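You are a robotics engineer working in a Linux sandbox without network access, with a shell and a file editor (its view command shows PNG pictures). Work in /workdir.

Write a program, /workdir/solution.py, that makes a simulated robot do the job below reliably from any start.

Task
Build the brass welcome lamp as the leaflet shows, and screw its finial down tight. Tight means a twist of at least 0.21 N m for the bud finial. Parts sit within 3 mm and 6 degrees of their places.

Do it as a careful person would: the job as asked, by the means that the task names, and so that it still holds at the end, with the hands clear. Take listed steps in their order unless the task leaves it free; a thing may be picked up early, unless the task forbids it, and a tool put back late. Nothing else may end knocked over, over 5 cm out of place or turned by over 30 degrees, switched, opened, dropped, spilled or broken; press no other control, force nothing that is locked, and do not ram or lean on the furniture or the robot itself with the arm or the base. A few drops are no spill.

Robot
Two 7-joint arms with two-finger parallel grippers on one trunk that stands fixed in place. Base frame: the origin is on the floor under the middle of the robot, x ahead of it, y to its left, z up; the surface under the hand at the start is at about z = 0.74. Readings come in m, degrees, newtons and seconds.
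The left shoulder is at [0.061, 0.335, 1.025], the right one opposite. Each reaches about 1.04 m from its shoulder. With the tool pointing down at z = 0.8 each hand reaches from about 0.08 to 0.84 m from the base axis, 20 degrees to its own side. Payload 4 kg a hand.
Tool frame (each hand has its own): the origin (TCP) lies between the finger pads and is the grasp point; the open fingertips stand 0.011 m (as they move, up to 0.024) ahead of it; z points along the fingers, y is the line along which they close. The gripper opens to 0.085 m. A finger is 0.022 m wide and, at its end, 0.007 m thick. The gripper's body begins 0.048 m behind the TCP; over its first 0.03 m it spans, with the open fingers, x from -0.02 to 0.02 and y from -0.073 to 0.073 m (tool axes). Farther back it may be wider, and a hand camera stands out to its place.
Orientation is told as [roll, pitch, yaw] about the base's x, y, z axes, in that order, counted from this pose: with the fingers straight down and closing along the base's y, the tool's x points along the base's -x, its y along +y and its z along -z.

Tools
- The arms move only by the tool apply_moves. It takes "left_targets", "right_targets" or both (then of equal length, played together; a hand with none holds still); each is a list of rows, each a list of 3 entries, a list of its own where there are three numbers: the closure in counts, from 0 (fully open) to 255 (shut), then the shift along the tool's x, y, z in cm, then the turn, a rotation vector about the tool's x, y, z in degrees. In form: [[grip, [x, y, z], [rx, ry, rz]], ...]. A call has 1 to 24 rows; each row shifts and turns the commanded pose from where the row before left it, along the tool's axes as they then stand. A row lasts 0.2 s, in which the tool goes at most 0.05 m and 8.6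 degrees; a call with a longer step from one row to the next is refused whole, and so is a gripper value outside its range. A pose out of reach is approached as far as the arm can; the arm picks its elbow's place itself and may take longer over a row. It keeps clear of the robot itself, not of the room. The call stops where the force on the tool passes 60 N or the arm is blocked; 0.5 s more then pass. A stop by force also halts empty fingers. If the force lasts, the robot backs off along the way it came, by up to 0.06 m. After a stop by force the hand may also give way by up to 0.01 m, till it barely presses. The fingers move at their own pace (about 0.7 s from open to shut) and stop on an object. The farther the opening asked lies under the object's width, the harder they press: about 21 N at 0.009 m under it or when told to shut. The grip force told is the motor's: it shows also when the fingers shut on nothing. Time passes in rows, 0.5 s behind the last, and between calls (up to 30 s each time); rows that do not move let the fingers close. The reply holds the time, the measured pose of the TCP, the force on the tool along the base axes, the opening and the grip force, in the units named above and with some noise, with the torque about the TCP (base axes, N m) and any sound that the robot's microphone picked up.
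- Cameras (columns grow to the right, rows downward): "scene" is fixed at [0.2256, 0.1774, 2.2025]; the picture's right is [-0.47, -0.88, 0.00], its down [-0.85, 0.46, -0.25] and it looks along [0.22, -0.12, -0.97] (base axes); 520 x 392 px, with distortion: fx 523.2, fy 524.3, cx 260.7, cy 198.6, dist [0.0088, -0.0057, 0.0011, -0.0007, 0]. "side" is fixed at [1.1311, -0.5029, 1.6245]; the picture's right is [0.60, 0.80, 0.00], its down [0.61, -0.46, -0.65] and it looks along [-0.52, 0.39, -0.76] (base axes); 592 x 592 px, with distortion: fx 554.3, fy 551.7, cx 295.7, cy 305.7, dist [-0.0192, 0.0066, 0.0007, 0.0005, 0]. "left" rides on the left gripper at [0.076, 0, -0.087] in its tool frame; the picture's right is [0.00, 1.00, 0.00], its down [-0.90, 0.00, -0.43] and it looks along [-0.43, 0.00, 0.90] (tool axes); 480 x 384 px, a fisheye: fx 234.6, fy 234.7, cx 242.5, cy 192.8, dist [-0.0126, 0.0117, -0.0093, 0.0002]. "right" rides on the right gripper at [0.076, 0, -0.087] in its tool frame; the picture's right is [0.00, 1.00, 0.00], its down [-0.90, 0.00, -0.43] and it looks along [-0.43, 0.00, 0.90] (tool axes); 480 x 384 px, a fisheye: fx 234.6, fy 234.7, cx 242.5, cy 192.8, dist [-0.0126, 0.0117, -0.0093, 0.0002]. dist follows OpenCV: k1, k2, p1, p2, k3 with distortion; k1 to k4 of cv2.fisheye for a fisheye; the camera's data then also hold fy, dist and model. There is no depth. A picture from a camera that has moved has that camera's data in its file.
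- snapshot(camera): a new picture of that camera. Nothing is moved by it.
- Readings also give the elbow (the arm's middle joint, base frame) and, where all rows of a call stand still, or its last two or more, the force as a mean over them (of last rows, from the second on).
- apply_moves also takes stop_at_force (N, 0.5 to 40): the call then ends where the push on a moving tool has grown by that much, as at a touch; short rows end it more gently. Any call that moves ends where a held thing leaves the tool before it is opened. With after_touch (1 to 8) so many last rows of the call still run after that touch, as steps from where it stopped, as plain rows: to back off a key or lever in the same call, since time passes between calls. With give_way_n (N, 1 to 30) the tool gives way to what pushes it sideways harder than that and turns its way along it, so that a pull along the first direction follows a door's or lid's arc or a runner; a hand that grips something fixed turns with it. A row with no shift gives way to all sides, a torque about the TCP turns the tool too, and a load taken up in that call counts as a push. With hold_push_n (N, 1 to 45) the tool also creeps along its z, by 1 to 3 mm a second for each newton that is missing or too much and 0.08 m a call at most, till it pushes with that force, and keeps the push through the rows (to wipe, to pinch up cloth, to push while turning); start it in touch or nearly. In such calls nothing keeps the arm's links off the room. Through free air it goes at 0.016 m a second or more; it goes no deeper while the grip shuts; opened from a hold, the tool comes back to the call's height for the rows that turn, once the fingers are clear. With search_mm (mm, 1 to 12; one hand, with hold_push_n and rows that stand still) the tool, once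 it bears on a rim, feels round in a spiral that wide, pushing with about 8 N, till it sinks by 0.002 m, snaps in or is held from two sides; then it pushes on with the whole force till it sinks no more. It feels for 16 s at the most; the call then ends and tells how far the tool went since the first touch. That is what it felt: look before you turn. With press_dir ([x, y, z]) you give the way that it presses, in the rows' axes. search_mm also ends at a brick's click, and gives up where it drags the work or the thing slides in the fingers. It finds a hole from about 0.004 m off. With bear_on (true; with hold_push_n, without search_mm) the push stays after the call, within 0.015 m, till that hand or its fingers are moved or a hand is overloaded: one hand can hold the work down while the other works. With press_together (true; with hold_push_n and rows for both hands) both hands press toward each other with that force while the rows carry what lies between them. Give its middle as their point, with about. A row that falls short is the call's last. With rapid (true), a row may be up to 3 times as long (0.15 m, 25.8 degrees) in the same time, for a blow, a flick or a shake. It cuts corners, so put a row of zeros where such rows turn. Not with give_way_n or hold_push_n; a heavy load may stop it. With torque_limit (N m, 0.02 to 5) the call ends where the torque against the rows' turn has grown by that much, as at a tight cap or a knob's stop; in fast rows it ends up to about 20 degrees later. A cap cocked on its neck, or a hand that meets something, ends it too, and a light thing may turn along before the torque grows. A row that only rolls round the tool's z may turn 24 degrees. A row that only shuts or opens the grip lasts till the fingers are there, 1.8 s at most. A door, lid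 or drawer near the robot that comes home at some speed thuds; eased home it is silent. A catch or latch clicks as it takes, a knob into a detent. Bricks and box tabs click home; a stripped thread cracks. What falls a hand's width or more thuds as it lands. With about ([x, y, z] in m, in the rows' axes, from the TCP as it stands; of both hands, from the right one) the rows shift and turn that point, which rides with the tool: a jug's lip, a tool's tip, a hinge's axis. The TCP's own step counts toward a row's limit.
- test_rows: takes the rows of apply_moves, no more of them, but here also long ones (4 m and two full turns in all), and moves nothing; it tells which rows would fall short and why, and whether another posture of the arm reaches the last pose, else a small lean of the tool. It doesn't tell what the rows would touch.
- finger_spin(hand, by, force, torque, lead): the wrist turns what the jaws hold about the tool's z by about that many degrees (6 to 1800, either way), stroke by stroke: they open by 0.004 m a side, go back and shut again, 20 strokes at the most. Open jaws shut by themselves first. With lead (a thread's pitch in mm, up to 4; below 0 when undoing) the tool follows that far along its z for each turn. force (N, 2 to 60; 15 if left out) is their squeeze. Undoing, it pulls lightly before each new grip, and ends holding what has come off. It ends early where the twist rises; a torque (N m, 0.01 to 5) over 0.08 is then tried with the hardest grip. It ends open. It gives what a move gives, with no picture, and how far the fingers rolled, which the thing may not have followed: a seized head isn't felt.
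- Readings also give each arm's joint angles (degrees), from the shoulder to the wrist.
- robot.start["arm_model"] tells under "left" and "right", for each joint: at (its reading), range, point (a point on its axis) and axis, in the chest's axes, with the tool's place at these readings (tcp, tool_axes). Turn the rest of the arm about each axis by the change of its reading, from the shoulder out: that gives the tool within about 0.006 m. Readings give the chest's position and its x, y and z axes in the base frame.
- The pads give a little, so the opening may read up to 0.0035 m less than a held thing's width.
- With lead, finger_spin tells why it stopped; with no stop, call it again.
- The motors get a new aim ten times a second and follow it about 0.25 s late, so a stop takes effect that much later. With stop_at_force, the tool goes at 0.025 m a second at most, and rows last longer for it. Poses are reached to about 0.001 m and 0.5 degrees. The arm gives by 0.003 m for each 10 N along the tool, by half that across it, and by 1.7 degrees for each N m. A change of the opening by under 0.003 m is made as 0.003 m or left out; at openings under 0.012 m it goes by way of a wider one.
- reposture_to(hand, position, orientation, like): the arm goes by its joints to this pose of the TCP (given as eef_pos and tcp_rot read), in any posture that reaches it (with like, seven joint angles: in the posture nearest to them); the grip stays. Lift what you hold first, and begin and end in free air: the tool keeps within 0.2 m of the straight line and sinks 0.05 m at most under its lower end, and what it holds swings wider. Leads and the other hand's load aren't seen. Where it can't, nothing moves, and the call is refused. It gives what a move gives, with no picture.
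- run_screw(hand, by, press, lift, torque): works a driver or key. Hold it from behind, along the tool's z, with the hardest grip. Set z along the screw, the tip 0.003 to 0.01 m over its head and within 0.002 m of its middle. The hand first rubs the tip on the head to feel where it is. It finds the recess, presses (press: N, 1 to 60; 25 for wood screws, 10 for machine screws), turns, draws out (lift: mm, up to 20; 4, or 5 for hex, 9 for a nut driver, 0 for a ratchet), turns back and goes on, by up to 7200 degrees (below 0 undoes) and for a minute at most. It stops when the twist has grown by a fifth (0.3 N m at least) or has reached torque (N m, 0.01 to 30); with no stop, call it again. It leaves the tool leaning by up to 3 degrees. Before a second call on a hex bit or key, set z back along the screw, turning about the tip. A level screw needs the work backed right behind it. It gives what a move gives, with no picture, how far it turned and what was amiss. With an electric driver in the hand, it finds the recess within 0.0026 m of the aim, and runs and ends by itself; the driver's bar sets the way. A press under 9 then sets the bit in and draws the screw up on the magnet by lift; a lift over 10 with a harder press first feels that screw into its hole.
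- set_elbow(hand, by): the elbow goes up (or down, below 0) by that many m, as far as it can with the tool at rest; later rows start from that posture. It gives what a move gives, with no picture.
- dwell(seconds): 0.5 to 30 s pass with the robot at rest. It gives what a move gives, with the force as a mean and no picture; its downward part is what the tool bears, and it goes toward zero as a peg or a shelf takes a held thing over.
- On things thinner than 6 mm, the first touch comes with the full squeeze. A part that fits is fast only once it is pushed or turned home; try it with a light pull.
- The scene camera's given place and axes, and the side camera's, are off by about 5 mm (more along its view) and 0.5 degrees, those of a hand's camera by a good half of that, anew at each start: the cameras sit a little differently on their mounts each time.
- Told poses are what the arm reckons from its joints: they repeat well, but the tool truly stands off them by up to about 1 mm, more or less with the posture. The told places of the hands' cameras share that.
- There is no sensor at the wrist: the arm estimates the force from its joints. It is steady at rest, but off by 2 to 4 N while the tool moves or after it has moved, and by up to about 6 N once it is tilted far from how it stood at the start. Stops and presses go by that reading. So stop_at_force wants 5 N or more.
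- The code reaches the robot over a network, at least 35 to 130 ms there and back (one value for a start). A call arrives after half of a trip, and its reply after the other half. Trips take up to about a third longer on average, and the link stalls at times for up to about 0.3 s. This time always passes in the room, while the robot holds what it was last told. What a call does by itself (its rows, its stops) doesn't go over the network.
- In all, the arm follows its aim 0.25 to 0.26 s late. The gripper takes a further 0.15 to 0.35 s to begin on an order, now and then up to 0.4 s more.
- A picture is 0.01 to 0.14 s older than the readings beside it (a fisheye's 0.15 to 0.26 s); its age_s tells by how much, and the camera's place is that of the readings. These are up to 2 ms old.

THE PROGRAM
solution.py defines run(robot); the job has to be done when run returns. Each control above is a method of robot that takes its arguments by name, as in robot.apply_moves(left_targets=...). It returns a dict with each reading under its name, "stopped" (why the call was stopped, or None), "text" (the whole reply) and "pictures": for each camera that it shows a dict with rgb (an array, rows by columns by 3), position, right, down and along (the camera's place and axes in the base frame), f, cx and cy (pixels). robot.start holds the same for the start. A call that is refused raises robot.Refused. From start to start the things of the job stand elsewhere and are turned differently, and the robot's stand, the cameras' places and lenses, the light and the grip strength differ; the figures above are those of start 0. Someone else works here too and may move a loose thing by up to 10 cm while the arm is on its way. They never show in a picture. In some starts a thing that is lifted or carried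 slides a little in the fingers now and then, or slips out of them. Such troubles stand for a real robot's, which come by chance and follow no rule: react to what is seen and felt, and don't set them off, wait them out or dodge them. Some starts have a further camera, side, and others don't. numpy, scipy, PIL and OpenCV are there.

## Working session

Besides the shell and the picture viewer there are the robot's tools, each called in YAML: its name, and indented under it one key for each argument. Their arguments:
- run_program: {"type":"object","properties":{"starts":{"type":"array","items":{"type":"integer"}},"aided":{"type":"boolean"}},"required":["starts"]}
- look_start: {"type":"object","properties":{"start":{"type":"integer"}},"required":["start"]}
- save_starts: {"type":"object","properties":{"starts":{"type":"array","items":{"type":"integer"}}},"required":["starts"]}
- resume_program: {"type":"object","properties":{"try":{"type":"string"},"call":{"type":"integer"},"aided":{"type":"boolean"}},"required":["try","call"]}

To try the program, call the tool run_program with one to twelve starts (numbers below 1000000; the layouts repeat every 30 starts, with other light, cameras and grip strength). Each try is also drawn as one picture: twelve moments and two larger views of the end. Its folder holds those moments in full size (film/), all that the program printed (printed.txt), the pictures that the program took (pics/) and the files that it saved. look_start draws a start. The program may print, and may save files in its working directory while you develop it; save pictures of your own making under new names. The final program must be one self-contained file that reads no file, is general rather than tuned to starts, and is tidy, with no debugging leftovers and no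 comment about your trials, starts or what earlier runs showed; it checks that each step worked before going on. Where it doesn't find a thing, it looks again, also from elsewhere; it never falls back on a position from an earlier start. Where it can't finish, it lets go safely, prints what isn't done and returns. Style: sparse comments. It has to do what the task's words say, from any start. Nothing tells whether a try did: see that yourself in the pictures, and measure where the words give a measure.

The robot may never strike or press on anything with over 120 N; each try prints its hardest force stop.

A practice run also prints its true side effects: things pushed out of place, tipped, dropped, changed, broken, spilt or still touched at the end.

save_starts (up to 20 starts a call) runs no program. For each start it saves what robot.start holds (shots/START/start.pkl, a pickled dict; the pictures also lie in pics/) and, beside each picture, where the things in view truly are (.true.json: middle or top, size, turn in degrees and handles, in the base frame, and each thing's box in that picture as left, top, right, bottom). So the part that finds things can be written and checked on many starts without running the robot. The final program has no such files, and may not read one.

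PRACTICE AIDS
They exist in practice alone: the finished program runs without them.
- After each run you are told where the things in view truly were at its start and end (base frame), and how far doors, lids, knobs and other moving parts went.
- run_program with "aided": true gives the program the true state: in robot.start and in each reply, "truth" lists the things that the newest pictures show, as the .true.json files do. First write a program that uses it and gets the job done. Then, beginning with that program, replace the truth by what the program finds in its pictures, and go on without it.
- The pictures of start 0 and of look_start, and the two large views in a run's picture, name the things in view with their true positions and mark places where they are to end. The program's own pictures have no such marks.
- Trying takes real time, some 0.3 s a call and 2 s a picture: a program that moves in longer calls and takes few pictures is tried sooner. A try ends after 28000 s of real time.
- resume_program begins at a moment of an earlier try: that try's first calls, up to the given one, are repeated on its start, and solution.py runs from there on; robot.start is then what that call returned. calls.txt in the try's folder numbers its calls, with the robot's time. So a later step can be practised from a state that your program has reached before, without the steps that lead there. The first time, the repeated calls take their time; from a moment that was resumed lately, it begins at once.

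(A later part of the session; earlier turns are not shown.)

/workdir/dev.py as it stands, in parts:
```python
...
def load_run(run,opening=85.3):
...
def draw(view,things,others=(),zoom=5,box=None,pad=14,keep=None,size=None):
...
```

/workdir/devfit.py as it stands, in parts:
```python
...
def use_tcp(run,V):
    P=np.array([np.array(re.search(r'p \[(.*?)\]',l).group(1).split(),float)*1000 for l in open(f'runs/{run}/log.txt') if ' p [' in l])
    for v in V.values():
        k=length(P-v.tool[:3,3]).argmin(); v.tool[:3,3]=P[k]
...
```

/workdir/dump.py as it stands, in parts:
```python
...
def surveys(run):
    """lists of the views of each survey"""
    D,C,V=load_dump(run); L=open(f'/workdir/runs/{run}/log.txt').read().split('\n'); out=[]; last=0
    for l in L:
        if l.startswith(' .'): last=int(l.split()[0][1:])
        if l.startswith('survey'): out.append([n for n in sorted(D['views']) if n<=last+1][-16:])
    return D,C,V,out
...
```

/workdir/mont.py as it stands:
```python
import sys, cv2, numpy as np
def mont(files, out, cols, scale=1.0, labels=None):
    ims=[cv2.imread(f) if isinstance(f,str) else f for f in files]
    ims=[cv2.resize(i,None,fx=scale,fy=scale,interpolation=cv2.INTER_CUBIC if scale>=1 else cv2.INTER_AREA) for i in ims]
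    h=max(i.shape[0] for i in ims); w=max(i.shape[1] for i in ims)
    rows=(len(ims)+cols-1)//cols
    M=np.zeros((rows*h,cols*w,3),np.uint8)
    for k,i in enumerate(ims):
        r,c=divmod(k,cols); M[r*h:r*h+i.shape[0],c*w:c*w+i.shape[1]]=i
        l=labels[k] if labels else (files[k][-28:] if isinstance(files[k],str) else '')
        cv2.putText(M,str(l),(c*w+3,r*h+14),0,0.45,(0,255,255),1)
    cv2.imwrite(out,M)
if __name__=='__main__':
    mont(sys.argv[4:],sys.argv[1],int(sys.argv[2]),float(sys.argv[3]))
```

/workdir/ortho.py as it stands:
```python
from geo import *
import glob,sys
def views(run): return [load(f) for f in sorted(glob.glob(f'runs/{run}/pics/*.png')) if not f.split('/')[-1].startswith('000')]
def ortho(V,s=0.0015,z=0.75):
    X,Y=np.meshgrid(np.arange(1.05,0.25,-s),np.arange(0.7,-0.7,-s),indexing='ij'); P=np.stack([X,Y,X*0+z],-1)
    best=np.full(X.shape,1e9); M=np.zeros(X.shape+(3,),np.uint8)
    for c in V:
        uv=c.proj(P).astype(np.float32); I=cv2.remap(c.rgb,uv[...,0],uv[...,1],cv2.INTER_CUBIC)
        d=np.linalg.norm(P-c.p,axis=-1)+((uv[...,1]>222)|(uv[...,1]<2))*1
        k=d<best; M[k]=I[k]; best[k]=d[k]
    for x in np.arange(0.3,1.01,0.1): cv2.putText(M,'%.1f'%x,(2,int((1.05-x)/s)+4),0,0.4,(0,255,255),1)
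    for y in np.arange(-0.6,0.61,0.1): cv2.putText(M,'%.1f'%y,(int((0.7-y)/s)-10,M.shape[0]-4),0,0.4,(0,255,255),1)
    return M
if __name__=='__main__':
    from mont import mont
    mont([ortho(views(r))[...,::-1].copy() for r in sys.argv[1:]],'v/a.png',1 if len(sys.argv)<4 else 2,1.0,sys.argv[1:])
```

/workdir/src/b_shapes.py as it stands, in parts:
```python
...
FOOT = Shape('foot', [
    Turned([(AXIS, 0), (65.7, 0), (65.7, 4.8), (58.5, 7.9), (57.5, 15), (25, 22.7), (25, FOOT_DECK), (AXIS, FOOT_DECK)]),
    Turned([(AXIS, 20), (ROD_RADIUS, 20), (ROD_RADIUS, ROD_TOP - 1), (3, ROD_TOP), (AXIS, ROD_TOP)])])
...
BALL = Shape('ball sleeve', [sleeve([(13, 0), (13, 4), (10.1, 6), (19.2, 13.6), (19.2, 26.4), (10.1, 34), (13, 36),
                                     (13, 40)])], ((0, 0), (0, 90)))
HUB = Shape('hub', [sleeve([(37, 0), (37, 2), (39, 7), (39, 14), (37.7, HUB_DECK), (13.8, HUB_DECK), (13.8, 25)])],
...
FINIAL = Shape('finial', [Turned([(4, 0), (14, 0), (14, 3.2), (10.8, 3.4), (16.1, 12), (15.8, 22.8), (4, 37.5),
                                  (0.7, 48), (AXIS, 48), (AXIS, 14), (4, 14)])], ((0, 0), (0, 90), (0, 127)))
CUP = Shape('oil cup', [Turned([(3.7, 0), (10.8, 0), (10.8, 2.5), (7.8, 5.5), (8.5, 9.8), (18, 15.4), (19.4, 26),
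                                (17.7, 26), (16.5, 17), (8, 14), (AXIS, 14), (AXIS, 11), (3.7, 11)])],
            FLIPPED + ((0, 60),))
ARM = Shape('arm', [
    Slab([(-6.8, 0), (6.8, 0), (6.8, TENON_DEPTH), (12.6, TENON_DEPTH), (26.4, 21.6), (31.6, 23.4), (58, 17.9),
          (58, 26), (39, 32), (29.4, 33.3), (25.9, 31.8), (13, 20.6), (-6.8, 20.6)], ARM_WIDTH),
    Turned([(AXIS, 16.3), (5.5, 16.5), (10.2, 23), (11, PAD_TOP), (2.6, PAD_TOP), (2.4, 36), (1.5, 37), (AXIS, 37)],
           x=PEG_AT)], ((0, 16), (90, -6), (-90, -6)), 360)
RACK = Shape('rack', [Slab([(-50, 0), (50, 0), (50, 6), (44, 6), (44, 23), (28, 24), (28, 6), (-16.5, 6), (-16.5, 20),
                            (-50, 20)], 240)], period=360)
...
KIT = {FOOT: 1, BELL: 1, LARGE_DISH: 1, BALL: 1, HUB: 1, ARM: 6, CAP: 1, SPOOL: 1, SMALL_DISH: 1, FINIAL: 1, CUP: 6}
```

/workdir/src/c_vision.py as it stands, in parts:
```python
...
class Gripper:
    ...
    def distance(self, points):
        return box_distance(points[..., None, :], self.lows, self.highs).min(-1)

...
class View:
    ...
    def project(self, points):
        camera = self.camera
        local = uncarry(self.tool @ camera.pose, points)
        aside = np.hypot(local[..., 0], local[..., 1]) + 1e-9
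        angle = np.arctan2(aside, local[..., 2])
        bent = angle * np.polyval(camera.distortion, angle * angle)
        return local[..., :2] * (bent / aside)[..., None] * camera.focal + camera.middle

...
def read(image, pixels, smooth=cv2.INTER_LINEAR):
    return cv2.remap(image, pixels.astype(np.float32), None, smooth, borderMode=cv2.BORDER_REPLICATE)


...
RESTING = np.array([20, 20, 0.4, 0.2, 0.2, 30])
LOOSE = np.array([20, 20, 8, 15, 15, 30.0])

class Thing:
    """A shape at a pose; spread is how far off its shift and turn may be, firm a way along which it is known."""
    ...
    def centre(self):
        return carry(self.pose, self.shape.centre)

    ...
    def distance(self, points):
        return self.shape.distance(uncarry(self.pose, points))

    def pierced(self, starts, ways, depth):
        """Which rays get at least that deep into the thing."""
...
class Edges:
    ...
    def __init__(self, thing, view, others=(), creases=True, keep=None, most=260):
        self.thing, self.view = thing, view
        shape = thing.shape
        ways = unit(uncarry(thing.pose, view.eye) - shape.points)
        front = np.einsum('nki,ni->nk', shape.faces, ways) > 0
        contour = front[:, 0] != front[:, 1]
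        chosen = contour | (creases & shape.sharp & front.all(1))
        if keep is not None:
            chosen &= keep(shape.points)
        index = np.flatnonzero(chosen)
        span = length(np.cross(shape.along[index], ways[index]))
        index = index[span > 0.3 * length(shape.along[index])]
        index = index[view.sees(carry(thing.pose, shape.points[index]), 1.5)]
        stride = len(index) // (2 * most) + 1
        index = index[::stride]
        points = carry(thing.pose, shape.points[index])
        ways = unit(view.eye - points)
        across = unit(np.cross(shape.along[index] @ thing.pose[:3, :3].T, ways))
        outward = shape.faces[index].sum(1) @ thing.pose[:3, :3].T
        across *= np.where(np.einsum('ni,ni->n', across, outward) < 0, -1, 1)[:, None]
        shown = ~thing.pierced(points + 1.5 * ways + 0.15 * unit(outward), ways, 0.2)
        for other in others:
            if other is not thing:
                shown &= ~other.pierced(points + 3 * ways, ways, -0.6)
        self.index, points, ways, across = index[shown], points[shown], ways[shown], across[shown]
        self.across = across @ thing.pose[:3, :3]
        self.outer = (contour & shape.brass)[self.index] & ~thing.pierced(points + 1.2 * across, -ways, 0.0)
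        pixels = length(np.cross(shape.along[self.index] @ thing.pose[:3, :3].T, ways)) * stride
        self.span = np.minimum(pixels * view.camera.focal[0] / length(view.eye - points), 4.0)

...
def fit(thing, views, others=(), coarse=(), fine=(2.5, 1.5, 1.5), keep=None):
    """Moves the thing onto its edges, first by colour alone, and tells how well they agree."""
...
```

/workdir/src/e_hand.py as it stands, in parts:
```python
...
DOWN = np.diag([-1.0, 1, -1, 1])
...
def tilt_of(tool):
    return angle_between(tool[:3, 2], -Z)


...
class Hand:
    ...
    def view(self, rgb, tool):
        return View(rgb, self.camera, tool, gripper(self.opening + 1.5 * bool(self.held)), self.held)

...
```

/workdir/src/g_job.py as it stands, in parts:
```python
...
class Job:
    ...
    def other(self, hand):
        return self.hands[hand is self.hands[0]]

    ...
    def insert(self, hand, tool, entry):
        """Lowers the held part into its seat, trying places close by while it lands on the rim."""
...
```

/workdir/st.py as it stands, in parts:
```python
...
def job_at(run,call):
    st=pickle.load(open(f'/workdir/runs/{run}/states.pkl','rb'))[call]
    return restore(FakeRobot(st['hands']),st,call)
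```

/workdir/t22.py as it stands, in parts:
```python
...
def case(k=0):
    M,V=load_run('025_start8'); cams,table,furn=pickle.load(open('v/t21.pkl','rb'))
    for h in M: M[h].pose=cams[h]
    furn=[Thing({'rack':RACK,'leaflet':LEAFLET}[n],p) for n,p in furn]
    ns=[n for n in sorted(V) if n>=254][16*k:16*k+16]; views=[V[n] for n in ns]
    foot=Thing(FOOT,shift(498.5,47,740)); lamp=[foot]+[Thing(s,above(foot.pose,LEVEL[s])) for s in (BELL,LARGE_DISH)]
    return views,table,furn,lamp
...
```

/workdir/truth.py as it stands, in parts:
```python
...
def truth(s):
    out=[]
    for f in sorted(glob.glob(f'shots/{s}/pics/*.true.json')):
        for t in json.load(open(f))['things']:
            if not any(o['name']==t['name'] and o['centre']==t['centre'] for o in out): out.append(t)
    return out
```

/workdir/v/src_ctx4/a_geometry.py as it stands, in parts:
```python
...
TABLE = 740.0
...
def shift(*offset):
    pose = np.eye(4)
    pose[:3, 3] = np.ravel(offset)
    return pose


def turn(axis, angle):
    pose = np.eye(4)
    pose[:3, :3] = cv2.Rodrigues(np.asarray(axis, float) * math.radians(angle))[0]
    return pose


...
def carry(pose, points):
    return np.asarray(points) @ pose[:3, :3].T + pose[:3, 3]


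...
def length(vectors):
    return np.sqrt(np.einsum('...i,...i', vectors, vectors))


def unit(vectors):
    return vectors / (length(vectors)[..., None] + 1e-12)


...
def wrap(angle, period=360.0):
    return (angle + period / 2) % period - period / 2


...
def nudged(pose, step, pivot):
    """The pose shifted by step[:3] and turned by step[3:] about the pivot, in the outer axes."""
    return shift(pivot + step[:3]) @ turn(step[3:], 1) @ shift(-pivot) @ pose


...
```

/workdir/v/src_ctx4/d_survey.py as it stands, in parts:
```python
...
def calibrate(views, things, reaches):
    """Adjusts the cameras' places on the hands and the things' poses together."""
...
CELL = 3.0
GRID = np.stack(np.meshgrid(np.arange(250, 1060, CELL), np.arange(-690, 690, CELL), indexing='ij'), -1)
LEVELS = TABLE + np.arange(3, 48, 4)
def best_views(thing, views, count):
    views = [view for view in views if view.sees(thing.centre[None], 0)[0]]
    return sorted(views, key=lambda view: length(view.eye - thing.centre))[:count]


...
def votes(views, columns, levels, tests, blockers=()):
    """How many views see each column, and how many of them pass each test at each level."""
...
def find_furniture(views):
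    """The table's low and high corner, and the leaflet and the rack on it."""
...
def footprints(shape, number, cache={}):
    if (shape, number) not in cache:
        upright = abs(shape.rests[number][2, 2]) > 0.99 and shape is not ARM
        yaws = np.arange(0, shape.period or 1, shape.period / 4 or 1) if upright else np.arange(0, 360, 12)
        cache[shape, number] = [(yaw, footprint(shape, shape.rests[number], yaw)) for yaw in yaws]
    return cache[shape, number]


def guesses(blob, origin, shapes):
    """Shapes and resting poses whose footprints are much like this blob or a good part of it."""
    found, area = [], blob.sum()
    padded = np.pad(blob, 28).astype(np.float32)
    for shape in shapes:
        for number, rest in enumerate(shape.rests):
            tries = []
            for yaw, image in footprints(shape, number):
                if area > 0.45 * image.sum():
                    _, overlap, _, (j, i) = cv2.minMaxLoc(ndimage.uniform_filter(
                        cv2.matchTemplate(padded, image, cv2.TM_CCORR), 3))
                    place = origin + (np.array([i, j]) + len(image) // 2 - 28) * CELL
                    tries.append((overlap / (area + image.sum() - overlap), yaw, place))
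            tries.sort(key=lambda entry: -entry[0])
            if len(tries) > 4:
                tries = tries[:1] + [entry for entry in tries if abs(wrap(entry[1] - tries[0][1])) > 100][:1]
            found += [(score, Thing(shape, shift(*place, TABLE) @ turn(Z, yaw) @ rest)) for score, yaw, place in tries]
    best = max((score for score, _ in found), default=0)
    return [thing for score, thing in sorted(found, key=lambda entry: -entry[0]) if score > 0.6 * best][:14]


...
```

View /workdir/v/d.png

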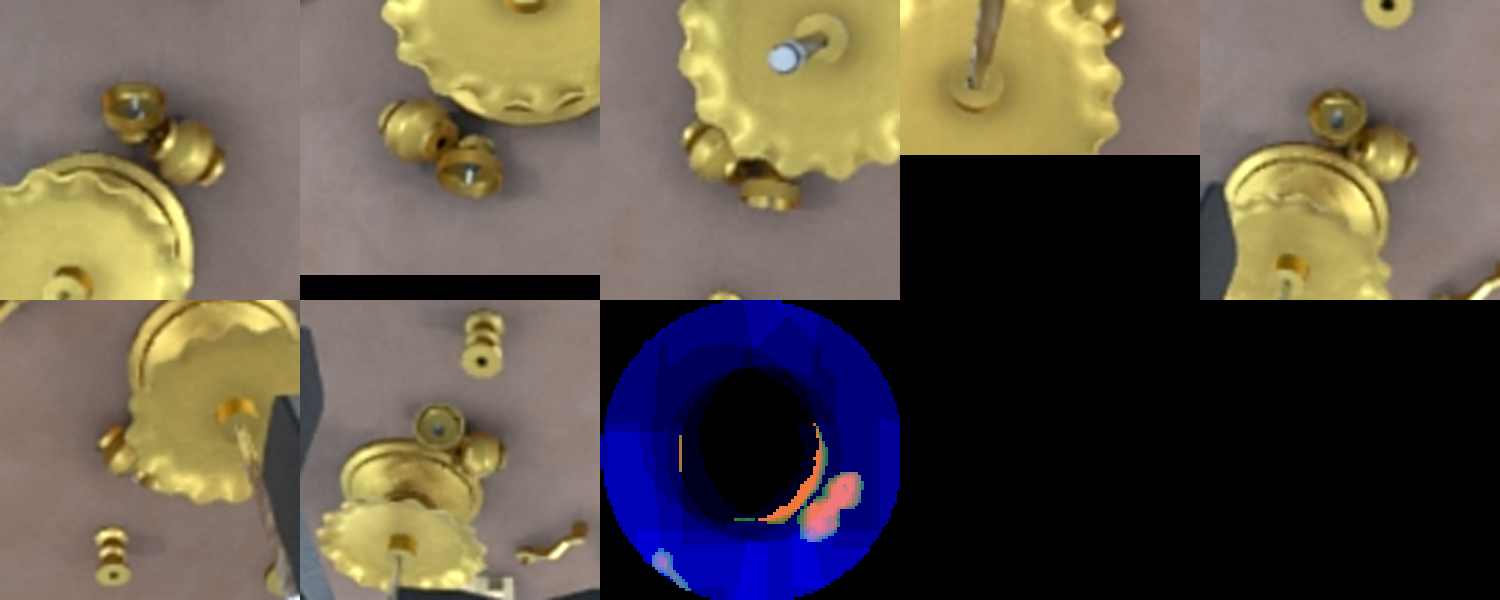

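```bash
cd /workdir && for d in runs/01[1-7]*; do echo -n "$(basename $d):$(ls $d/pics/*.png 2>/dev/null | wc -l) "; done; echo; head -c 1500 t2.py; echo; cat truth.py | head -20
```

```text
011_start0:20 011_start1:20 011_start2:20 011_start3:20 011_start4:20 011_start5:20 011_start6:20 011_start7:20 011_start8:20 011_start9:20 012_start2:28 013_start1:5 014_start1:41 015_start1:250 015_start4:41 016_start1:301 017_start1:10 
from devfit import *
from truth import truth
import ortho
def do(run,show=True):
    M,V=load_run(run); use_tcp(run,V); V=list(V.values()); t0=time.time()
    calibrate(V,[],(14,10,6,3,2,1.5)); m0=[step_between(m.told,m.pose,np.zeros(3)) for m in M.values()]
    low,high,F=find_furniture(V); t1=time.time()
    P=find_parts(V,low,high,F,KIT); t2=time.time()
    calibrate(V,[p for p in P if p.score>0.6],(2.5,1.5,1.5)); m1=[step_between(m.told,m.pose,np.zeros(3)) for m in M.values()]
    print(run,len(P),'t %.1f %.1f %.1f'%(t1-t0,t2-t1,time.time()-t2))
    print('  mount',*[m[:3].round(1) for m in m0],'->',*[m[:3].round(1) for m in m1],[(round(float(m.table_hue),3),round(float(m.saturation),2)) for m in M.values()])
    T=truth(int(run.split('start')[1])%30); bad=[]
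    for t in T:
        p=min(P,key=lambda p:length(p.centre[:2]-np.array(t['centre'][:2])*1000)); d=p.centre-np.array(t['centre'])*1000
        if length(d)>3.0 or p.shape.name.split()[0] not in t['name']: bad.append((t['name'],t['tilt'],p.shape.name,d.round(1).tolist()))
    print('  bad',bad,'missing',[s.name for s in KIT if sum(p.shape is s for p in P)<KIT[s]],'low',[(p.shape.name,round(float(p.score),2)) for p in P if p.score<0.6],'odd',[p.shape.name for p in P if p.shape not in(ARM,FINIAL) and p.pose[2,2]<0.9])
    return M,V,F,P
if __name__=='__main__':
    for r in sys.argv[1:]: M,V,F,P=do(r)
    mont([draw(v,P+F,P+F,2,np.array([0,0,480,300])) for v in (V[2],V[5],V[10],V[13])],'v/a.png',2)

import json,glob,numpy as np
def truth(s):
    out=[]
    for f in sorted(glob.glob(f'shots/{s}/pics/*.true.json')):
        for t in json.load(open(f))['things']:
            if not any(o['name']==t['name'] and o['centre']==t['centre'] for o in out): out.append(t)
    return out
```

```bash
cd /workdir && cp -r src v/src_ctx5 && python3 - <<'EOF'
p='src/d_survey.py'; s=open(p).read()
a=s.index('def guesses(')
s=s[:a]+'''def matches(blob, shape, number, peaks):
    """Where and how turned the shape, resting in that way, covers most of the blob: cells covered, cells, yaw, cell."""
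    padded = np.pad(blob, 28).astype(np.float32)
    for yaw, image in footprints(shape, number):
        if blob.sum() > 0.45 * image.sum():
            covered = ndimage.uniform_filter(cv2.matchTemplate(padded, image, cv2.TM_CCORR), 3)
            for _ in range(peaks):
                _, most, _, (j, i) = cv2.minMaxLoc(covered)
                yield most, image.sum(), yaw, np.array([i, j]) + len(image) // 2 - 28
                cv2.circle(covered, (j, i), 6, 0, -1)


def guesses(blob, origin, shapes, thorough):
    """Shapes and resting poses whose footprints are much like the blob or, if thorough, like any part of it."""
    found = []
    for shape in shapes:
        for number, rest in enumerate(shape.rests):
            tries = sorted(matches(blob, shape, number, 3 if thorough else 1), key=lambda match: -match[0] / match[1])
            if thorough:
                tries = [match for match in tries if match[2] % 24 == 0 or shape is ARM]
                tries = [match for match in tries if match[0] / match[1] > max(0.8 * tries[0][0] / tries[0][1], 0.4)][:24]
            elif len(tries) > 4:
                tries = tries[:1] + [match for match in tries if abs(wrap(match[2] - tries[0][2])) > 100][:1]
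            found += [(most / (blob.sum() + size - most), Thing(shape, shift(*origin + cell * CELL, TABLE) @ turn(Z, yaw) @ rest))
                      for most, size, yaw, cell in tries]
    found.sort(key=lambda entry: -entry[0])
    return [thing for _, thing in found] if thorough else [thing for score, thing in found[:14] if score > 0.6 * found[0][0]]


def raised(thing, racks):
    """Ways in which a part could lie on or in the rack instead of flat on the table."""
    for rack in racks:
        if rack.distance(carry(thing.pose, thing.shape.skin)).min() < -1.5:
            break
    else:
        return [thing]
    across, options = unit(np.cross(Z, thing.pose[:3, 0] + 1e-6 * X)), []
    pitch, roll = across * (15 if thing.shape is ARM else 35), np.cross(across, Z) * 35
    for tip in (0 * pitch, pitch, -pitch, roll, -roll):
        pose = nudged(thing.pose, np.r_[0, 0, 0, tip], thing.centre)
        points = carry(pose, thing.shape.skin)
        lift = next(up for up in np.arange(TABLE - points[:, 2].min(), 60, 1.5)
                    if rack.distance(points + up * Z).min() > -1.5)
        options.append(Thing(thing.shape, shift(lift * Z) @ pose, LOOSE))
    return options


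def brass_map(views, low, high, furniture, lamp):
    """The cells of the grid over which there is something of brass, other than the lamp."""
    region = ((GRID > low - 10) & (GRID < high + 10)).all(-1)
    for thing in (*furniture, *lamp):
        if thing.shape is not RACK:
            region &= thing.distance(np.insert(GRID, 2, TABLE + 3, -1)) > 3
    seen, (brass, table) = votes(views, GRID[region], LEVELS, (is_brass, is_table), lamp)
    mask = np.zeros(GRID.shape[:2], bool)
    mask[region] = ((seen[:, None] >= 2) & (brass >= 0.7 * seen[:, None]) & (table <= 0.15 * seen[:, None])).any(1)
    return mask


def find_parts(views, low, high, furniture, wanted, lamp=()):
    """The loose parts that these views show, the plain ones first; wanted tells how many of each shape there can be."""
    mask, parts = brass_map(views, low, high, furniture, lamp), []
    racks = [thing for thing in furniture if thing.shape is RACK]
    for thorough, least in ((False, 0.65), (False, 0.58), (True, 0.55), (True, 0.45), (True, 0.35)):
        left = collections.Counter(wanted) - collections.Counter(part.shape for part in parts)
        labels, _ = ndimage.label(ndimage.binary_closing(mask, np.ones((2, 2))), np.ones((3, 3)))
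        scored = []
        for number, box in enumerate(ndimage.find_objects(labels), 1):
            blob = ndimage.binary_fill_holes(labels[box] == number)
            if blob.sum() * CELL ** 2 > 220:
                options = [option for thing in guesses(blob, GRID[box][0, 0], left, thorough) for option in raised(thing, racks)]
                scored += likeliest(options, views, [*racks, *lamp, *parts], thorough)
        for score, thing in sorted(scored, key=lambda entry: -entry[0]):
            if score > least and left[thing.shape] and not any(clash(thing, part) for part in parts):
                left[thing.shape] -= 1
                thing.score = score
                parts.append(thing)
                mask[mask] = ~under(thing, GRID[mask])
    return parts


def likeliest(options, views, others, thorough):
    """Those of a blob's options that fit nearly as well as the best, with their scores."""
    views = best_views(options[0], views, 6) if options else []
    if len(views) < 2:
        return []
    others = [other for other in others if length(other.centre - options[0].centre) < other.shape.radius + 130]
    scored = sorted(((rough_fit(thing, views, others), thing) for thing in options), key=lambda entry: -entry[0])
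    if thorough:
        scored = [((score + fit(thing, views, others)) / 2, thing) for score, thing in scored[:8]]
    best = max(score for score, _ in scored)
    return [(score, thing) for score, thing in scored if score > 0.8 * best]


def rough_fit(thing, views, others):
    """How likely the thing is what the views show: by its outline, the way it lies and, for a cup, its wick."""
    score = fit(thing, views, others, coarse=(5, 3, 2), fine=())
    upright = thing.pose[2, 2] > 0.9
    if thing.shape is CUP and upright:
        wick = [read(view.maps, view.project(carry(thing.pose, [[19 * Z]])))[0, 0] for view in views[:3]]
        score *= 1.3 if np.median([brass < 0.6 and light > 60 for light, _, brass in wick]) else 0.75
    return score * (1.0 if thing.shape is ARM or (thing.shape is FINIAL) != upright else 0.88)


def clash(first, second):
    gap = length(first.centre - second.centre)
    return gap < 12 or (gap < 110 and first.distance(carry(second.pose, second.shape.skin)).min() < -2.5)


def under(thing, columns):
    levels = np.arange(TABLE, TABLE + 60, 3.0)
    return np.min([thing.distance(np.insert(columns, 2, level, -1)) for level in levels], 0) < 7
'''
open(p,'w').write(s)
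p='src/c_vision.py'; s=open(p).read()
old='''        pixels = length(np.cross(shape.along[self.index]'''
new='''        for other in others:
            if not creases and other is not thing and other.shape in KIT:
                self.outer &= ~other.pierced(points + 1.2 * across, -ways, 0.0)
'''+old
assert s.count(old)==1; open(p,'w').write(s.replace(old,new))
EOF
cat > t23.py <<'EOF'
from t22 import *
import dump,st
def show(P): print([(p.shape.name,*p.centre.round().astype(int).tolist(),round(float(p.score),2),round(tilt_of(p.pose@DOWN))) for p in P if p.score<0.7 or p.shape is not ARM and p.shape is not FINIAL and p.pose[2,2]<0.9],len(P))
ims=[]
for k in range(3):
    views,table,furn,lamp=case(k); t0=time.time()
    W=dict(KIT); [W.pop(t.shape) for t in lamp]
    P=find_parts(views,*table,furn,W,lamp); show(P); print(time.time()-t0)
    near=[p for p in P if length(p.centre[:2]-[545,115])<60]
    if near and k==0: ims+=[draw(v,near,lamp+near,size=(300,300)) for v in best_views(near[0],views,4)]
D,C,V,S=dump.surveys('028_start8'); job=st.job_at('028_start8',1291)
for ns in S[-4:]:
    views=[V[n] for n in ns]; t0=time.time()
    P=find_parts(views,*job.table,job.furniture,{CUP:1},job.lamp); show(P); print(time.time()-t0)
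ims+=[draw(v,P,[],size=(300,300)) for v in best_views(P[0],views,4)]
mont(ims,'v/d.png',4)
EOF
python3 t23.py
```

```text
[('arm', 543, -192, 766, 0.7, 12), ('arm', 554, -281, 767, 0.66, 15), ('arm', 545, -431, 752, 0.64, 16), ('oil cup', 534, 137, 756, 0.58, 60), ('ball sleeve', 565, 113, 760, 0.49, 0)] 18
14.983256101608276
[('arm', 544, -432, 752, 0.63, 16), ('oil cup', 533, 137, 756, 0.54, 60), ('ball sleeve', 565, 114, 759, 0.49, 90)] 18
17.18474507331848
[('arm', 543, -192, 766, 0.69, 13), ('arm', 555, -281, 767, 0.66, 2), ('arm', 545, -432, 752, 0.62, 16), ('oil cup', 570, 111, 756, 0.51, 60), ('ball sleeve', 535, 140, 760, 0.39, 0)] 18
18.447414875030518
[('oil cup', 535, -141, 768, 0.63, 146)] 1
4.055200099945068
[('oil cup', 535, -141, 767, 0.65, 144)] 1
2.711439609527588
[('oil cup', 535, -141, 767, 0.64, 143)] 1
3.468209981918335
[('oil cup', 535, -141, 769, 0.63, 146)] 1
3.9393744468688965
```

View /workdir/v/d.png

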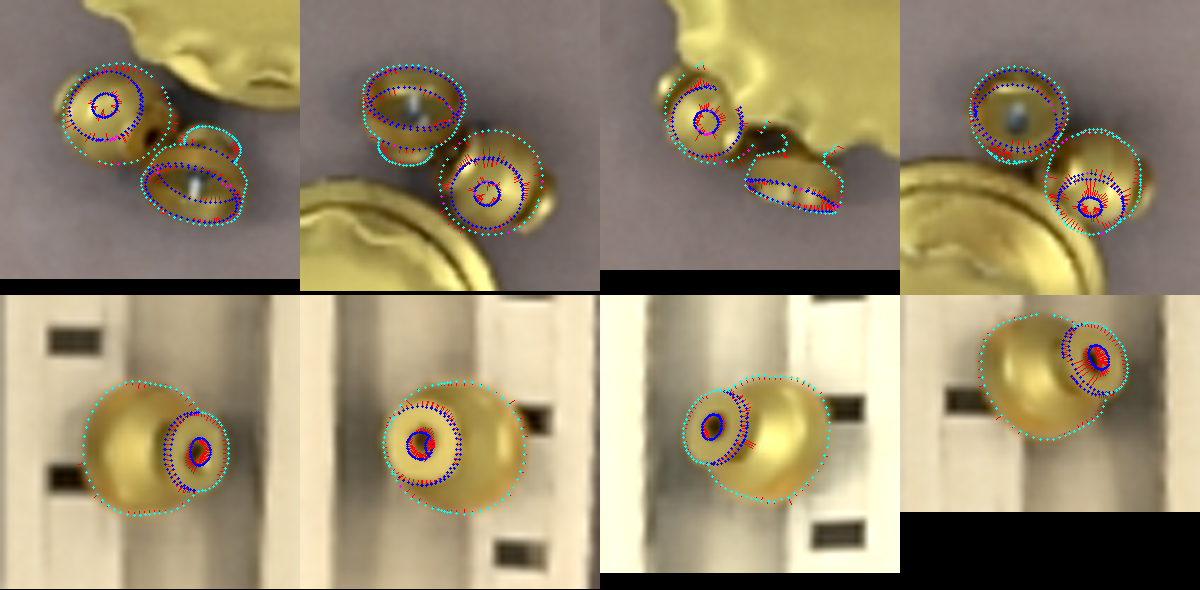

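```bash
cd /workdir && cat > t24.py <<'EOF'
from t22 import *
for k in range(4):
    views,table,furn,lamp=case(k)
    out=[]
    for shape,at,r in ((BALL,(565,113),0),(BALL,(565,113),1),(CUP,(565,113),2),(CUP,(534,137),2),(BALL,(534,137),0),(BALL,(534,137),1)):
        best=[]
        for yaw in range(0,360,24) if r else (0,):
            t=Thing(shape,shift(*at,TABLE)@turn(Z,yaw)@shape.rests[r]); near=best_views(t,views,8)
            a=fit(t,near,lamp,coarse=(5,3,2),fine=()); best.append((a,yaw,t))
        a,yaw,t=max(best,key=lambda e:e[0]); b=fit(t,near,lamp); t.spread=np.array([20,20,1.5,10,10,30.]); a2=fit(t,near,lamp,coarse=(3,2),fine=()); b2=fit(t,near,lamp)
        print(k,shape.name,at,r,'yaw',yaw,'%.2f %.2f -> %.2f %.2f'%(a,b,a2,b2),t.centre.round(),round(tilt_of(t.pose@DOWN)))
EOF
python3 t24.py
```

```text
0 ball sleeve (565, 113) 0 yaw 0 0.43 0.54 -> 0.45 0.55 [564. 113. 759.] 4
0 ball sleeve (565, 113) 1 yaw 336 0.44 0.58 -> 0.50 0.69 [565. 114. 759.] 113
0 oil cup (565, 113) 2 yaw 144 0.56 0.60 -> 0.57 0.64 [572. 111. 757.] 65
0 oil cup (534, 137) 2 yaw 72 0.59 0.67 -> 0.66 0.74 [534. 136. 756.] 62
0 ball sleeve (534, 137) 0 yaw 0 0.43 0.46 -> 0.46 0.46 [535. 139. 759.] 4
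0 ball sleeve (534, 137) 1 yaw 120 0.37 0.48 -> 0.41 0.49 [537. 138. 756.] 97
1 ball sleeve (565, 113) 0 yaw 0 0.40 0.52 -> 0.44 0.54 [564. 112. 759.] 7
1 ball sleeve (565, 113) 1 yaw 144 0.49 0.57 -> 0.52 0.65 [565. 113. 759.] 70
1 oil cup (565, 113) 2 yaw 144 0.53 0.56 -> 0.55 0.67 [572. 109. 757.] 70
1 oil cup (534, 137) 2 yaw 72 0.56 0.64 -> 0.64 0.74 [534. 136. 755.] 62
1 ball sleeve (534, 137) 0 yaw 0 0.36 0.41 -> 0.39 0.46 [535. 140. 758.] 6
1 ball sleeve (534, 137) 1 yaw 312 0.34 0.44 -> 0.37 0.46 [537. 138. 758.] 98
2 ball sleeve (565, 113) 0 yaw 0 0.43 0.52 -> 0.46 0.54 [564. 112. 759.] 3
2 ball sleeve (565, 113) 1 yaw 144 0.47 0.55 -> 0.52 0.65 [565. 113. 759.] 69
2 oil cup (565, 113) 2 yaw 144 0.55 0.57 -> 0.58 0.67 [572. 110. 757.] 69
2 oil cup (534, 137) 2 yaw 72 0.60 0.65 -> 0.64 0.75 [534. 136. 755.] 62
2 ball sleeve (534, 137) 0 yaw 0 0.38 0.44 -> 0.42 0.46 [535. 140. 758.] 4
2 ball sleeve (534, 137) 1 yaw 312 0.34 0.45 -> 0.35 0.48 [536. 138. 758.] 86
3 ball sleeve (565, 113) 0 yaw 0 0.46 0.52 -> 0.50 0.52 [564. 113. 759.] 5
3 ball sleeve (565, 113) 1 yaw 336 0.46 0.57 -> 0.52 0.68 [565. 114. 759.] 113
3 oil cup (565, 113) 2 yaw 144 0.56 0.60 -> 0.58 0.62 [571. 111. 757.] 64
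3 oil cup (534, 137) 2 yaw 72 0.60 0.66 -> 0.67 0.74 [534. 136. 756.] 63
3 ball sleeve (534, 137) 0 yaw 0 0.46 0.46 -> 0.50 0.46 [535. 139. 758.] 3
3 ball sleeve (534, 137) 1 yaw 120 0.39 0.46 -> 0.43 0.49 [537. 138. 755.] 95
```

```bash
cd /workdir && python3 - <<'EOF'
def edit(p,*pairs):
    s=open(p).read()
    for a,b in pairs:
        assert s.count(a)==1,(s.count(a),a)
        s=s.replace(a,b)
    open(p,'w').write(s)
open('ed.py','w').write('''def edit(p,*pairs):
    p='/workdir/src/'+p; s=open(p).read()
    for a,b in pairs:
        assert s.count(a)==1,(s.count(a),a)
        s=s.replace(a,b)
    open(p,'w').write(s)
def between(p,start,end,new):
    p='/workdir/src/'+p; s=open(p).read(); assert s.count(start)==1,(s.count(start),start)
    a=s.index(start); b=s.index(end,a+1) if end else len(s)
    open(p,'w').write(s[:a]+new+s[b:])
''')
from ed import edit,between
edit('b_shapes.py',("(13, 40)])], ((0, 0), (0, 90)))","(13, 40)])], ((0, 0), (0, 67), (0, 90)))"),("FLIPPED + ((0, 60),))","FLIPPED + ((0, 63),))"))
edit('c_vision.py',("LOOSE = np.array","LYING = np.array([20, 20, 1.5, 8, 8, 30])\nLOOSE = np.array"))
between('d_survey.py','def guesses(','def raised(','''def guesses(blob, origin, shapes, thorough):
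    """Shapes and resting poses whose footprints are much like the blob or, if thorough, like any part of it."""
    found = []
    for shape in shapes:
        for number, rest in enumerate(shape.rests):
            tries = sorted(matches(blob, shape, number, 3 if thorough else 1), key=lambda match: -match[0])
            if thorough:
                tries = [match for match in tries if match[0] > max(0.75 * tries[0][0], 0.4)]
                tries = tries[:12] if shape is ARM else [match for match in tries if match[2] % 24 == 0]
            elif len(tries) > 4:
                tries = tries[:1] + [match for match in tries if abs(wrap(match[2] - tries[0][2])) > 100][:1]
            spread = LYING if thorough and abs(rest[2, 2]) < 0.9 else RESTING
            for share, size, yaw, cell in tries:
                pose = shift(*origin + cell * CELL, TABLE) @ turn(Z, yaw) @ rest
                found.append((share / (blob.sum() / size + 1 - share), Thing(shape, pose, spread)))
    found.sort(key=lambda entry: -entry[0])
    return [thing for score, thing in found[:100 if thorough else 14] if thorough or score > 0.6 * found[0][0]]


''')
edit('d_survey.py',("yield most, image.sum()","yield most / image.sum(), image.sum()"),
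('''Where and how turned the shape, resting in that way, covers most of the blob: cells covered, cells, yaw, cell.''','''Where a footprint lies best in the blob, for each yaw: the share of it in the blob, its size, yaw and cell.'''),
('''    scored = sorted(((rough_fit(thing, views, others), thing) for thing in options), key=lambda entry: -entry[0])
    if thorough:
        scored = [((score + fit(thing, views, others)) / 2, thing) for score, thing in scored[:8]]
''','''    scored = [(fit(thing, views, others, coarse=(5, 3, 2), fine=()), thing) for thing in options]
    if thorough:
        scored.sort(key=lambda entry: -entry[0])
        scored = [((score + 2 * fit(thing, views, others)) / 3, thing) for score, thing in scored[:14]]
    else:
        scored = [(score * plausibility(thing, views), thing) for score, thing in scored]
'''))
between('d_survey.py','def rough_fit(','def clash(','''def plausibility(thing, views):
    """A weight for the way the thing lies and, for a cup, for whether its wick shows."""
    upright = thing.pose[2, 2] > 0.9
    if thing.shape is CUP and upright:
        wick = [read(view.maps, view.project(carry(thing.pose, [[19 * Z]])))[0, 0] for view in views[:3]]
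        return 1.3 if np.median([brass < 0.6 and light > 60 for light, _, brass in wick]) else 0.75
    return 1.0 if thing.shape is ARM or (thing.shape is FINIAL) != upright else 0.88


''')
EOF
python3 t23.py; sed -i 's/  print(.  mount.*//' t2.py; python3 t2.py 011_start{0,1,2,3,4,5,6,7,8,9} 2>&1 | cut -c1-250
```

```text
[('arm', 543, -192, 766, 0.7, 12), ('arm', 554, -281, 767, 0.66, 15), ('arm', 545, -431, 752, 0.64, 16), ('oil cup', 534, 136, 755, 0.7, 62), ('ball sleeve', 565, 114, 759, 0.66, 66)] 18
14.61636996269226
[('arm', 544, -432, 752, 0.63, 16), ('oil cup', 534, 136, 755, 0.69, 62), ('ball sleeve', 565, 113, 758, 0.63, 69)] 18
15.500884532928467
[('arm', 543, -192, 766, 0.69, 13), ('arm', 555, -281, 767, 0.66, 2), ('arm', 545, -432, 752, 0.62, 16), ('oil cup', 534, 136, 755, 0.71, 62), ('ball sleeve', 565, 113, 759, 0.65, 68)] 18
16.698940753936768
[('oil cup', 535, -141, 768, 0.63, 146)] 1
3.880575656890869
[('oil cup', 535, -141, 767, 0.65, 144)] 1
2.6650445461273193
[('oil cup', 535, -141, 767, 0.64, 143)] 1
3.4609367847442627
[('oil cup', 535, -141, 769, 0.63, 146)] 1
3.94360613822937
011_start0 20 t 1.9 30.6 0.8
  bad [('lamp foot', 0, 'oil cup', [-45.9, -115.7, -105.2])] missing ['foot'] low [('arm', 0.59), ('finial', 0.58), ('arm', 0.56)] odd []
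011_start1 21 t 1.8 35.4 0.8
  bad [] missing [] low [('arm', 0.59), ('spool sleeve', 0.59), ('large dish', 0.58), ('finial', 0.57), ('ball sleeve', 0.57), ('hub', 0.56)] odd []
011_start2 21 t 1.9 10.9 1.2
  bad [] missing [] low [] odd []
011_start3 21 t 1.9 13.7 1.1
  bad [] missing [] low [('arm', 0.59), ('arm', 0.58)] odd []
011_start4 21 t 2.0 13.8 0.9
  bad [] missing [] low [('hub cap', 0.59), ('arm', 0.58), ('arm', 0.58), ('finial', 0.58), ('arm', 0.58)] odd []
011_start5 21 t 1.9 13.0 1.3
  bad [] missing [] low [] odd []
011_start6 21 t 2.0 13.9 1.2
  bad [] missing [] low [] odd []
011_start7 21 t 1.8 11.5 1.1
  bad [] missing [] low [] odd []
011_start8 21 t 1.8 14.1 1.1
  bad [] missing [] low [('arm', 0.59)] odd []
011_start9 21 t 1.8 11.5 1.1
  bad [] missing [] low [('arm', 0.58)] odd []
```

```bash
cd /workdir && cat > t25.py <<'EOF'
import dev
from devfit import *
old=dev.likeliest
def spy(options,views,others,thorough):
    t0=time.time(); r=old(options,views,others,thorough)
    print(thorough,len(options),'%.1fs'%(time.time()-t0),[(t.shape.name,*t.centre.round().astype(int).tolist(),round(float(s),2)) for s,t in sorted(r,key=lambda e:-e[0])[:2]]); return r
dev.likeliest=spy
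run=sys.argv[1]; M,V=load_run(run); use_tcp(run,V); V=list(V.values())
calibrate(V,[],(14,10,6,3,2,1.5)); low,high,F=find_furniture(V); P=dev.find_parts(V,low,high,F,KIT)
EOF
python3 t25.py 011_start0 | cut -c1-130
```

```text
False 9 0.3s [('arm', 447, -259, 751, 0.6)]
False 12 0.3s [('arm', 437, -355, 751, 0.61)]
False 13 0.3s [('hub cap', 450, 37, 747, 0.6), ('hub cap', 450, 38, 747, 0.5)]
False 14 0.3s [('finial', 445, -106, 756, 0.58), ('finial', 458, -98, 756, 0.47)]
False 14 0.3s [('oil cup', 515, -145, 753, 0.78), ('ball sleeve', 516, -146, 760, 0.62)]
False 14 0.4s [('hub', 559, 363, 753, 0.7), ('hub', 559, 363, 753, 0.7)]
False 70 2.0s [('arm', 537, -323, 753, 0.49), ('arm', 538, -323, 754, 0.47)]
False 14 0.3s [('arm', 549, -517, 751, 0.54)]
False 14 0.3s [('ball sleeve', 564, -39, 760, 0.73)]
False 9 0.4s [('large dish', 653, 178, 749, 0.62), ('large dish', 653, 178, 749, 0.62)]
False 14 0.3s [('oil cup', 637, -234, 753, 0.76)]
False 14 0.3s [('oil cup', 646, -312, 753, 0.79)]
False 14 0.5s [('small dish', 678, 341, 750, 0.75), ('small dish', 678, 341, 750, 0.75)]
False 11 0.3s [('arm', 691, -396, 751, 0.61)]
False 14 0.4s [('small dish', 693, -127, 750, 0.12), ('small dish', 698, -128, 750, 0.11)]
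False 14 0.3s [('bell sleeve', 717, 7, 757, 0.61)]
False 14 0.2s [('arm', 708, -540, 751, 0.53), ('arm', 706, -539, 748, 0.44)]
False 14 0.3s [('oil cup', 720, -309, 753, 0.77)]
False 14 0.3s [('spool sleeve', 784, 363, 763, 0.71)]
False 14 0.3s [('oil cup', 797, 49, 753, 0.77)]
False 14 0.3s [('oil cup', 794, -258, 753, 0.86)]
False 6 0.2s [('arm', 447, -259, 751, 0.6)]
False 8 0.2s [('arm', 437, -355, 751, 0.61)]
False 5 0.1s [('hub cap', 450, 37, 747, 0.6), ('hub cap', 450, 38, 747, 0.5)]
False 9 0.2s [('finial', 445, -106, 756, 0.58), ('finial', 458, -98, 756, 0.47)]
False 60 1.8s [('arm', 537, -323, 753, 0.49), ('arm', 538, -323, 754, 0.47)]
False 10 0.2s [('arm', 549, -517, 751, 0.54)]
False 9 0.4s [('large dish', 653, 178, 749, 0.62), ('large dish', 653, 178, 749, 0.62)]
False 7 0.2s [('arm', 691, -396, 751, 0.61)]
False 2 0.0s [('hub cap', 708, -137, 747, 0.17)]
False 11 0.2s [('bell sleeve', 717, 7, 757, 0.61)]
False 14 0.2s [('arm', 708, -540, 751, 0.53), ('arm', 706, -539, 748, 0.44)]
True 62 1.8s [('finial', 445, -105, 753, 0.58), ('finial', 445, -105, 753, 0.58)]
True 295 9.5s [('arm', 538, -322, 753, 0.62), ('arm', 538, -323, 753, 0.61)]
True 46 1.2s [('arm', 550, -518, 751, 0.56), ('arm', 550, -518, 751, 0.56)]
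True 100 2.6s [('arm', 715, -149, 748, 0.27), ('finial', 720, -112, 755, 0.26)]
True 69 1.4s [('arm', 708, -540, 751, 0.59), ('arm', 708, -540, 751, 0.59)]
True 0 0.0s []
True 0 0.0s []
```

```bash
cd /workdir && python3 - <<'EOF'
from ed import *
edit('d_survey.py',("((False, 0.65), (False, 0.58), (True, 0.55), (True, 0.45), (True, 0.35))","((False, 0.58), (False, 0.5), (True, 0.55), (True, 0.45), (True, 0.35))"))
edit('c_vision.py',("[20, 20, 1.5, 8, 8, 30]","[20, 20, 0.8, 6, 6, 30]"))
EOF
cat > t26.py <<'EOF'
from devfit import *
run=sys.argv[1]; M,V=load_run(run); use_tcp(run,V); V=list(V.values())
calibrate(V,[],(14,10,6,3,2,1.5)); low,high,F=find_furniture(V); m=brass_map(V,low,high,F,())
from truth import truth
c=np.array([t for t in truth(int(run.split('start')[1])) if 'foot' in t['name']][0]['centre'])*1000; print(c,[(f.shape.name,f.pose[:2,3]) for f in F])
t=Thing(FOOT,shift(c[0],c[1],TABLE))
mont([cv2.resize(np.dstack([m*255]*3).astype(np.uint8),None,fx=1.2,fy=1.2)]+[draw(v,[t],size=(300,320)) for v in best_views(t,V,3)],'v/d.png',4)
EOF
python3 t26.py 011_start0; python3 t23.py
```

```text
[ 683. -118.  858.] [('leaflet', array([853., -72.])), ('rack', array([ 541.35, -310.44]))]
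[('arm', 543, -192, 766, 0.7, 12), ('arm', 554, -281, 767, 0.66, 15), ('arm', 545, -431, 752, 0.64, 16), ('oil cup', 534, 136, 756, 0.71, 62), ('ball sleeve', 565, 114, 759, 0.67, 67)] 18
16.28672695159912
[('arm', 544, -432, 752, 0.63, 16), ('oil cup', 534, 136, 755, 0.69, 62), ('ball sleeve', 565, 113, 759, 0.62, 69)] 18
17.547337770462036
[('arm', 543, -192, 766, 0.69, 13), ('arm', 555, -281, 767, 0.66, 2), ('arm', 545, -432, 752, 0.62, 16), ('oil cup', 534, 136, 755, 0.71, 62), ('ball sleeve', 565, 113, 759, 0.64, 69)] 18
16.926165342330933
[('oil cup', 535, -141, 768, 0.63, 146)] 1
3.083375930786133
[('oil cup', 535, -141, 767, 0.65, 144)] 1
2.7165894508361816
[('oil cup', 535, -141, 767, 0.64, 143)] 1
2.6435160636901855
[('oil cup', 535, -141, 769, 0.63, 146)] 1
2.930706262588501
```

View /workdir/v/d.png

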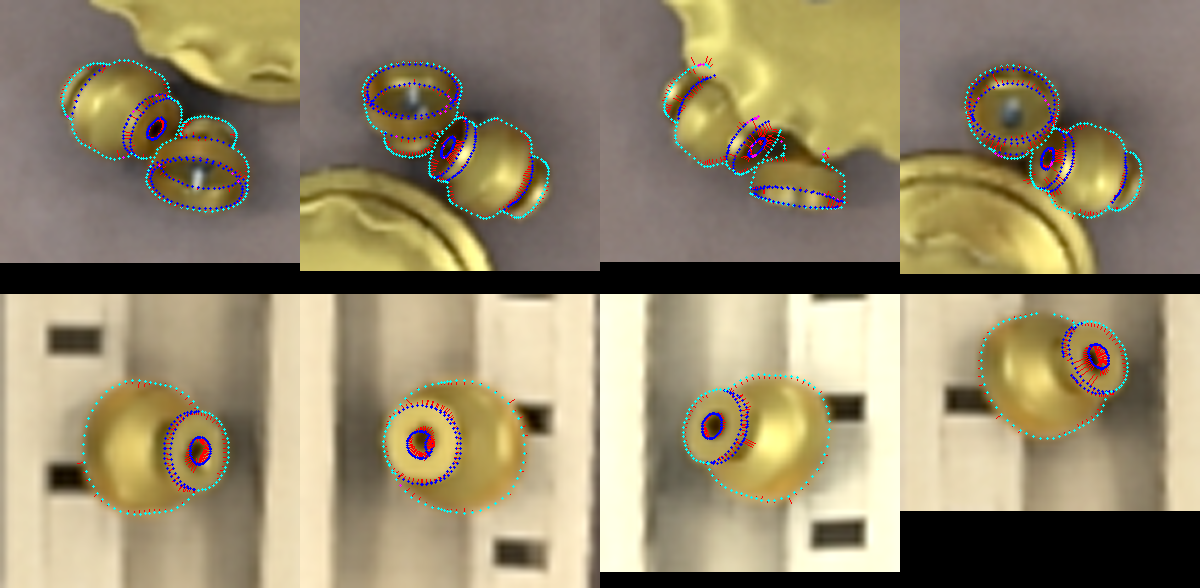

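```bash
cd /workdir && python3 t26.py 011_start0
```

```text
[ 683. -118.  858.] [('leaflet', array([853., -72.])), ('rack', array([ 541.35, -310.44]))]
```

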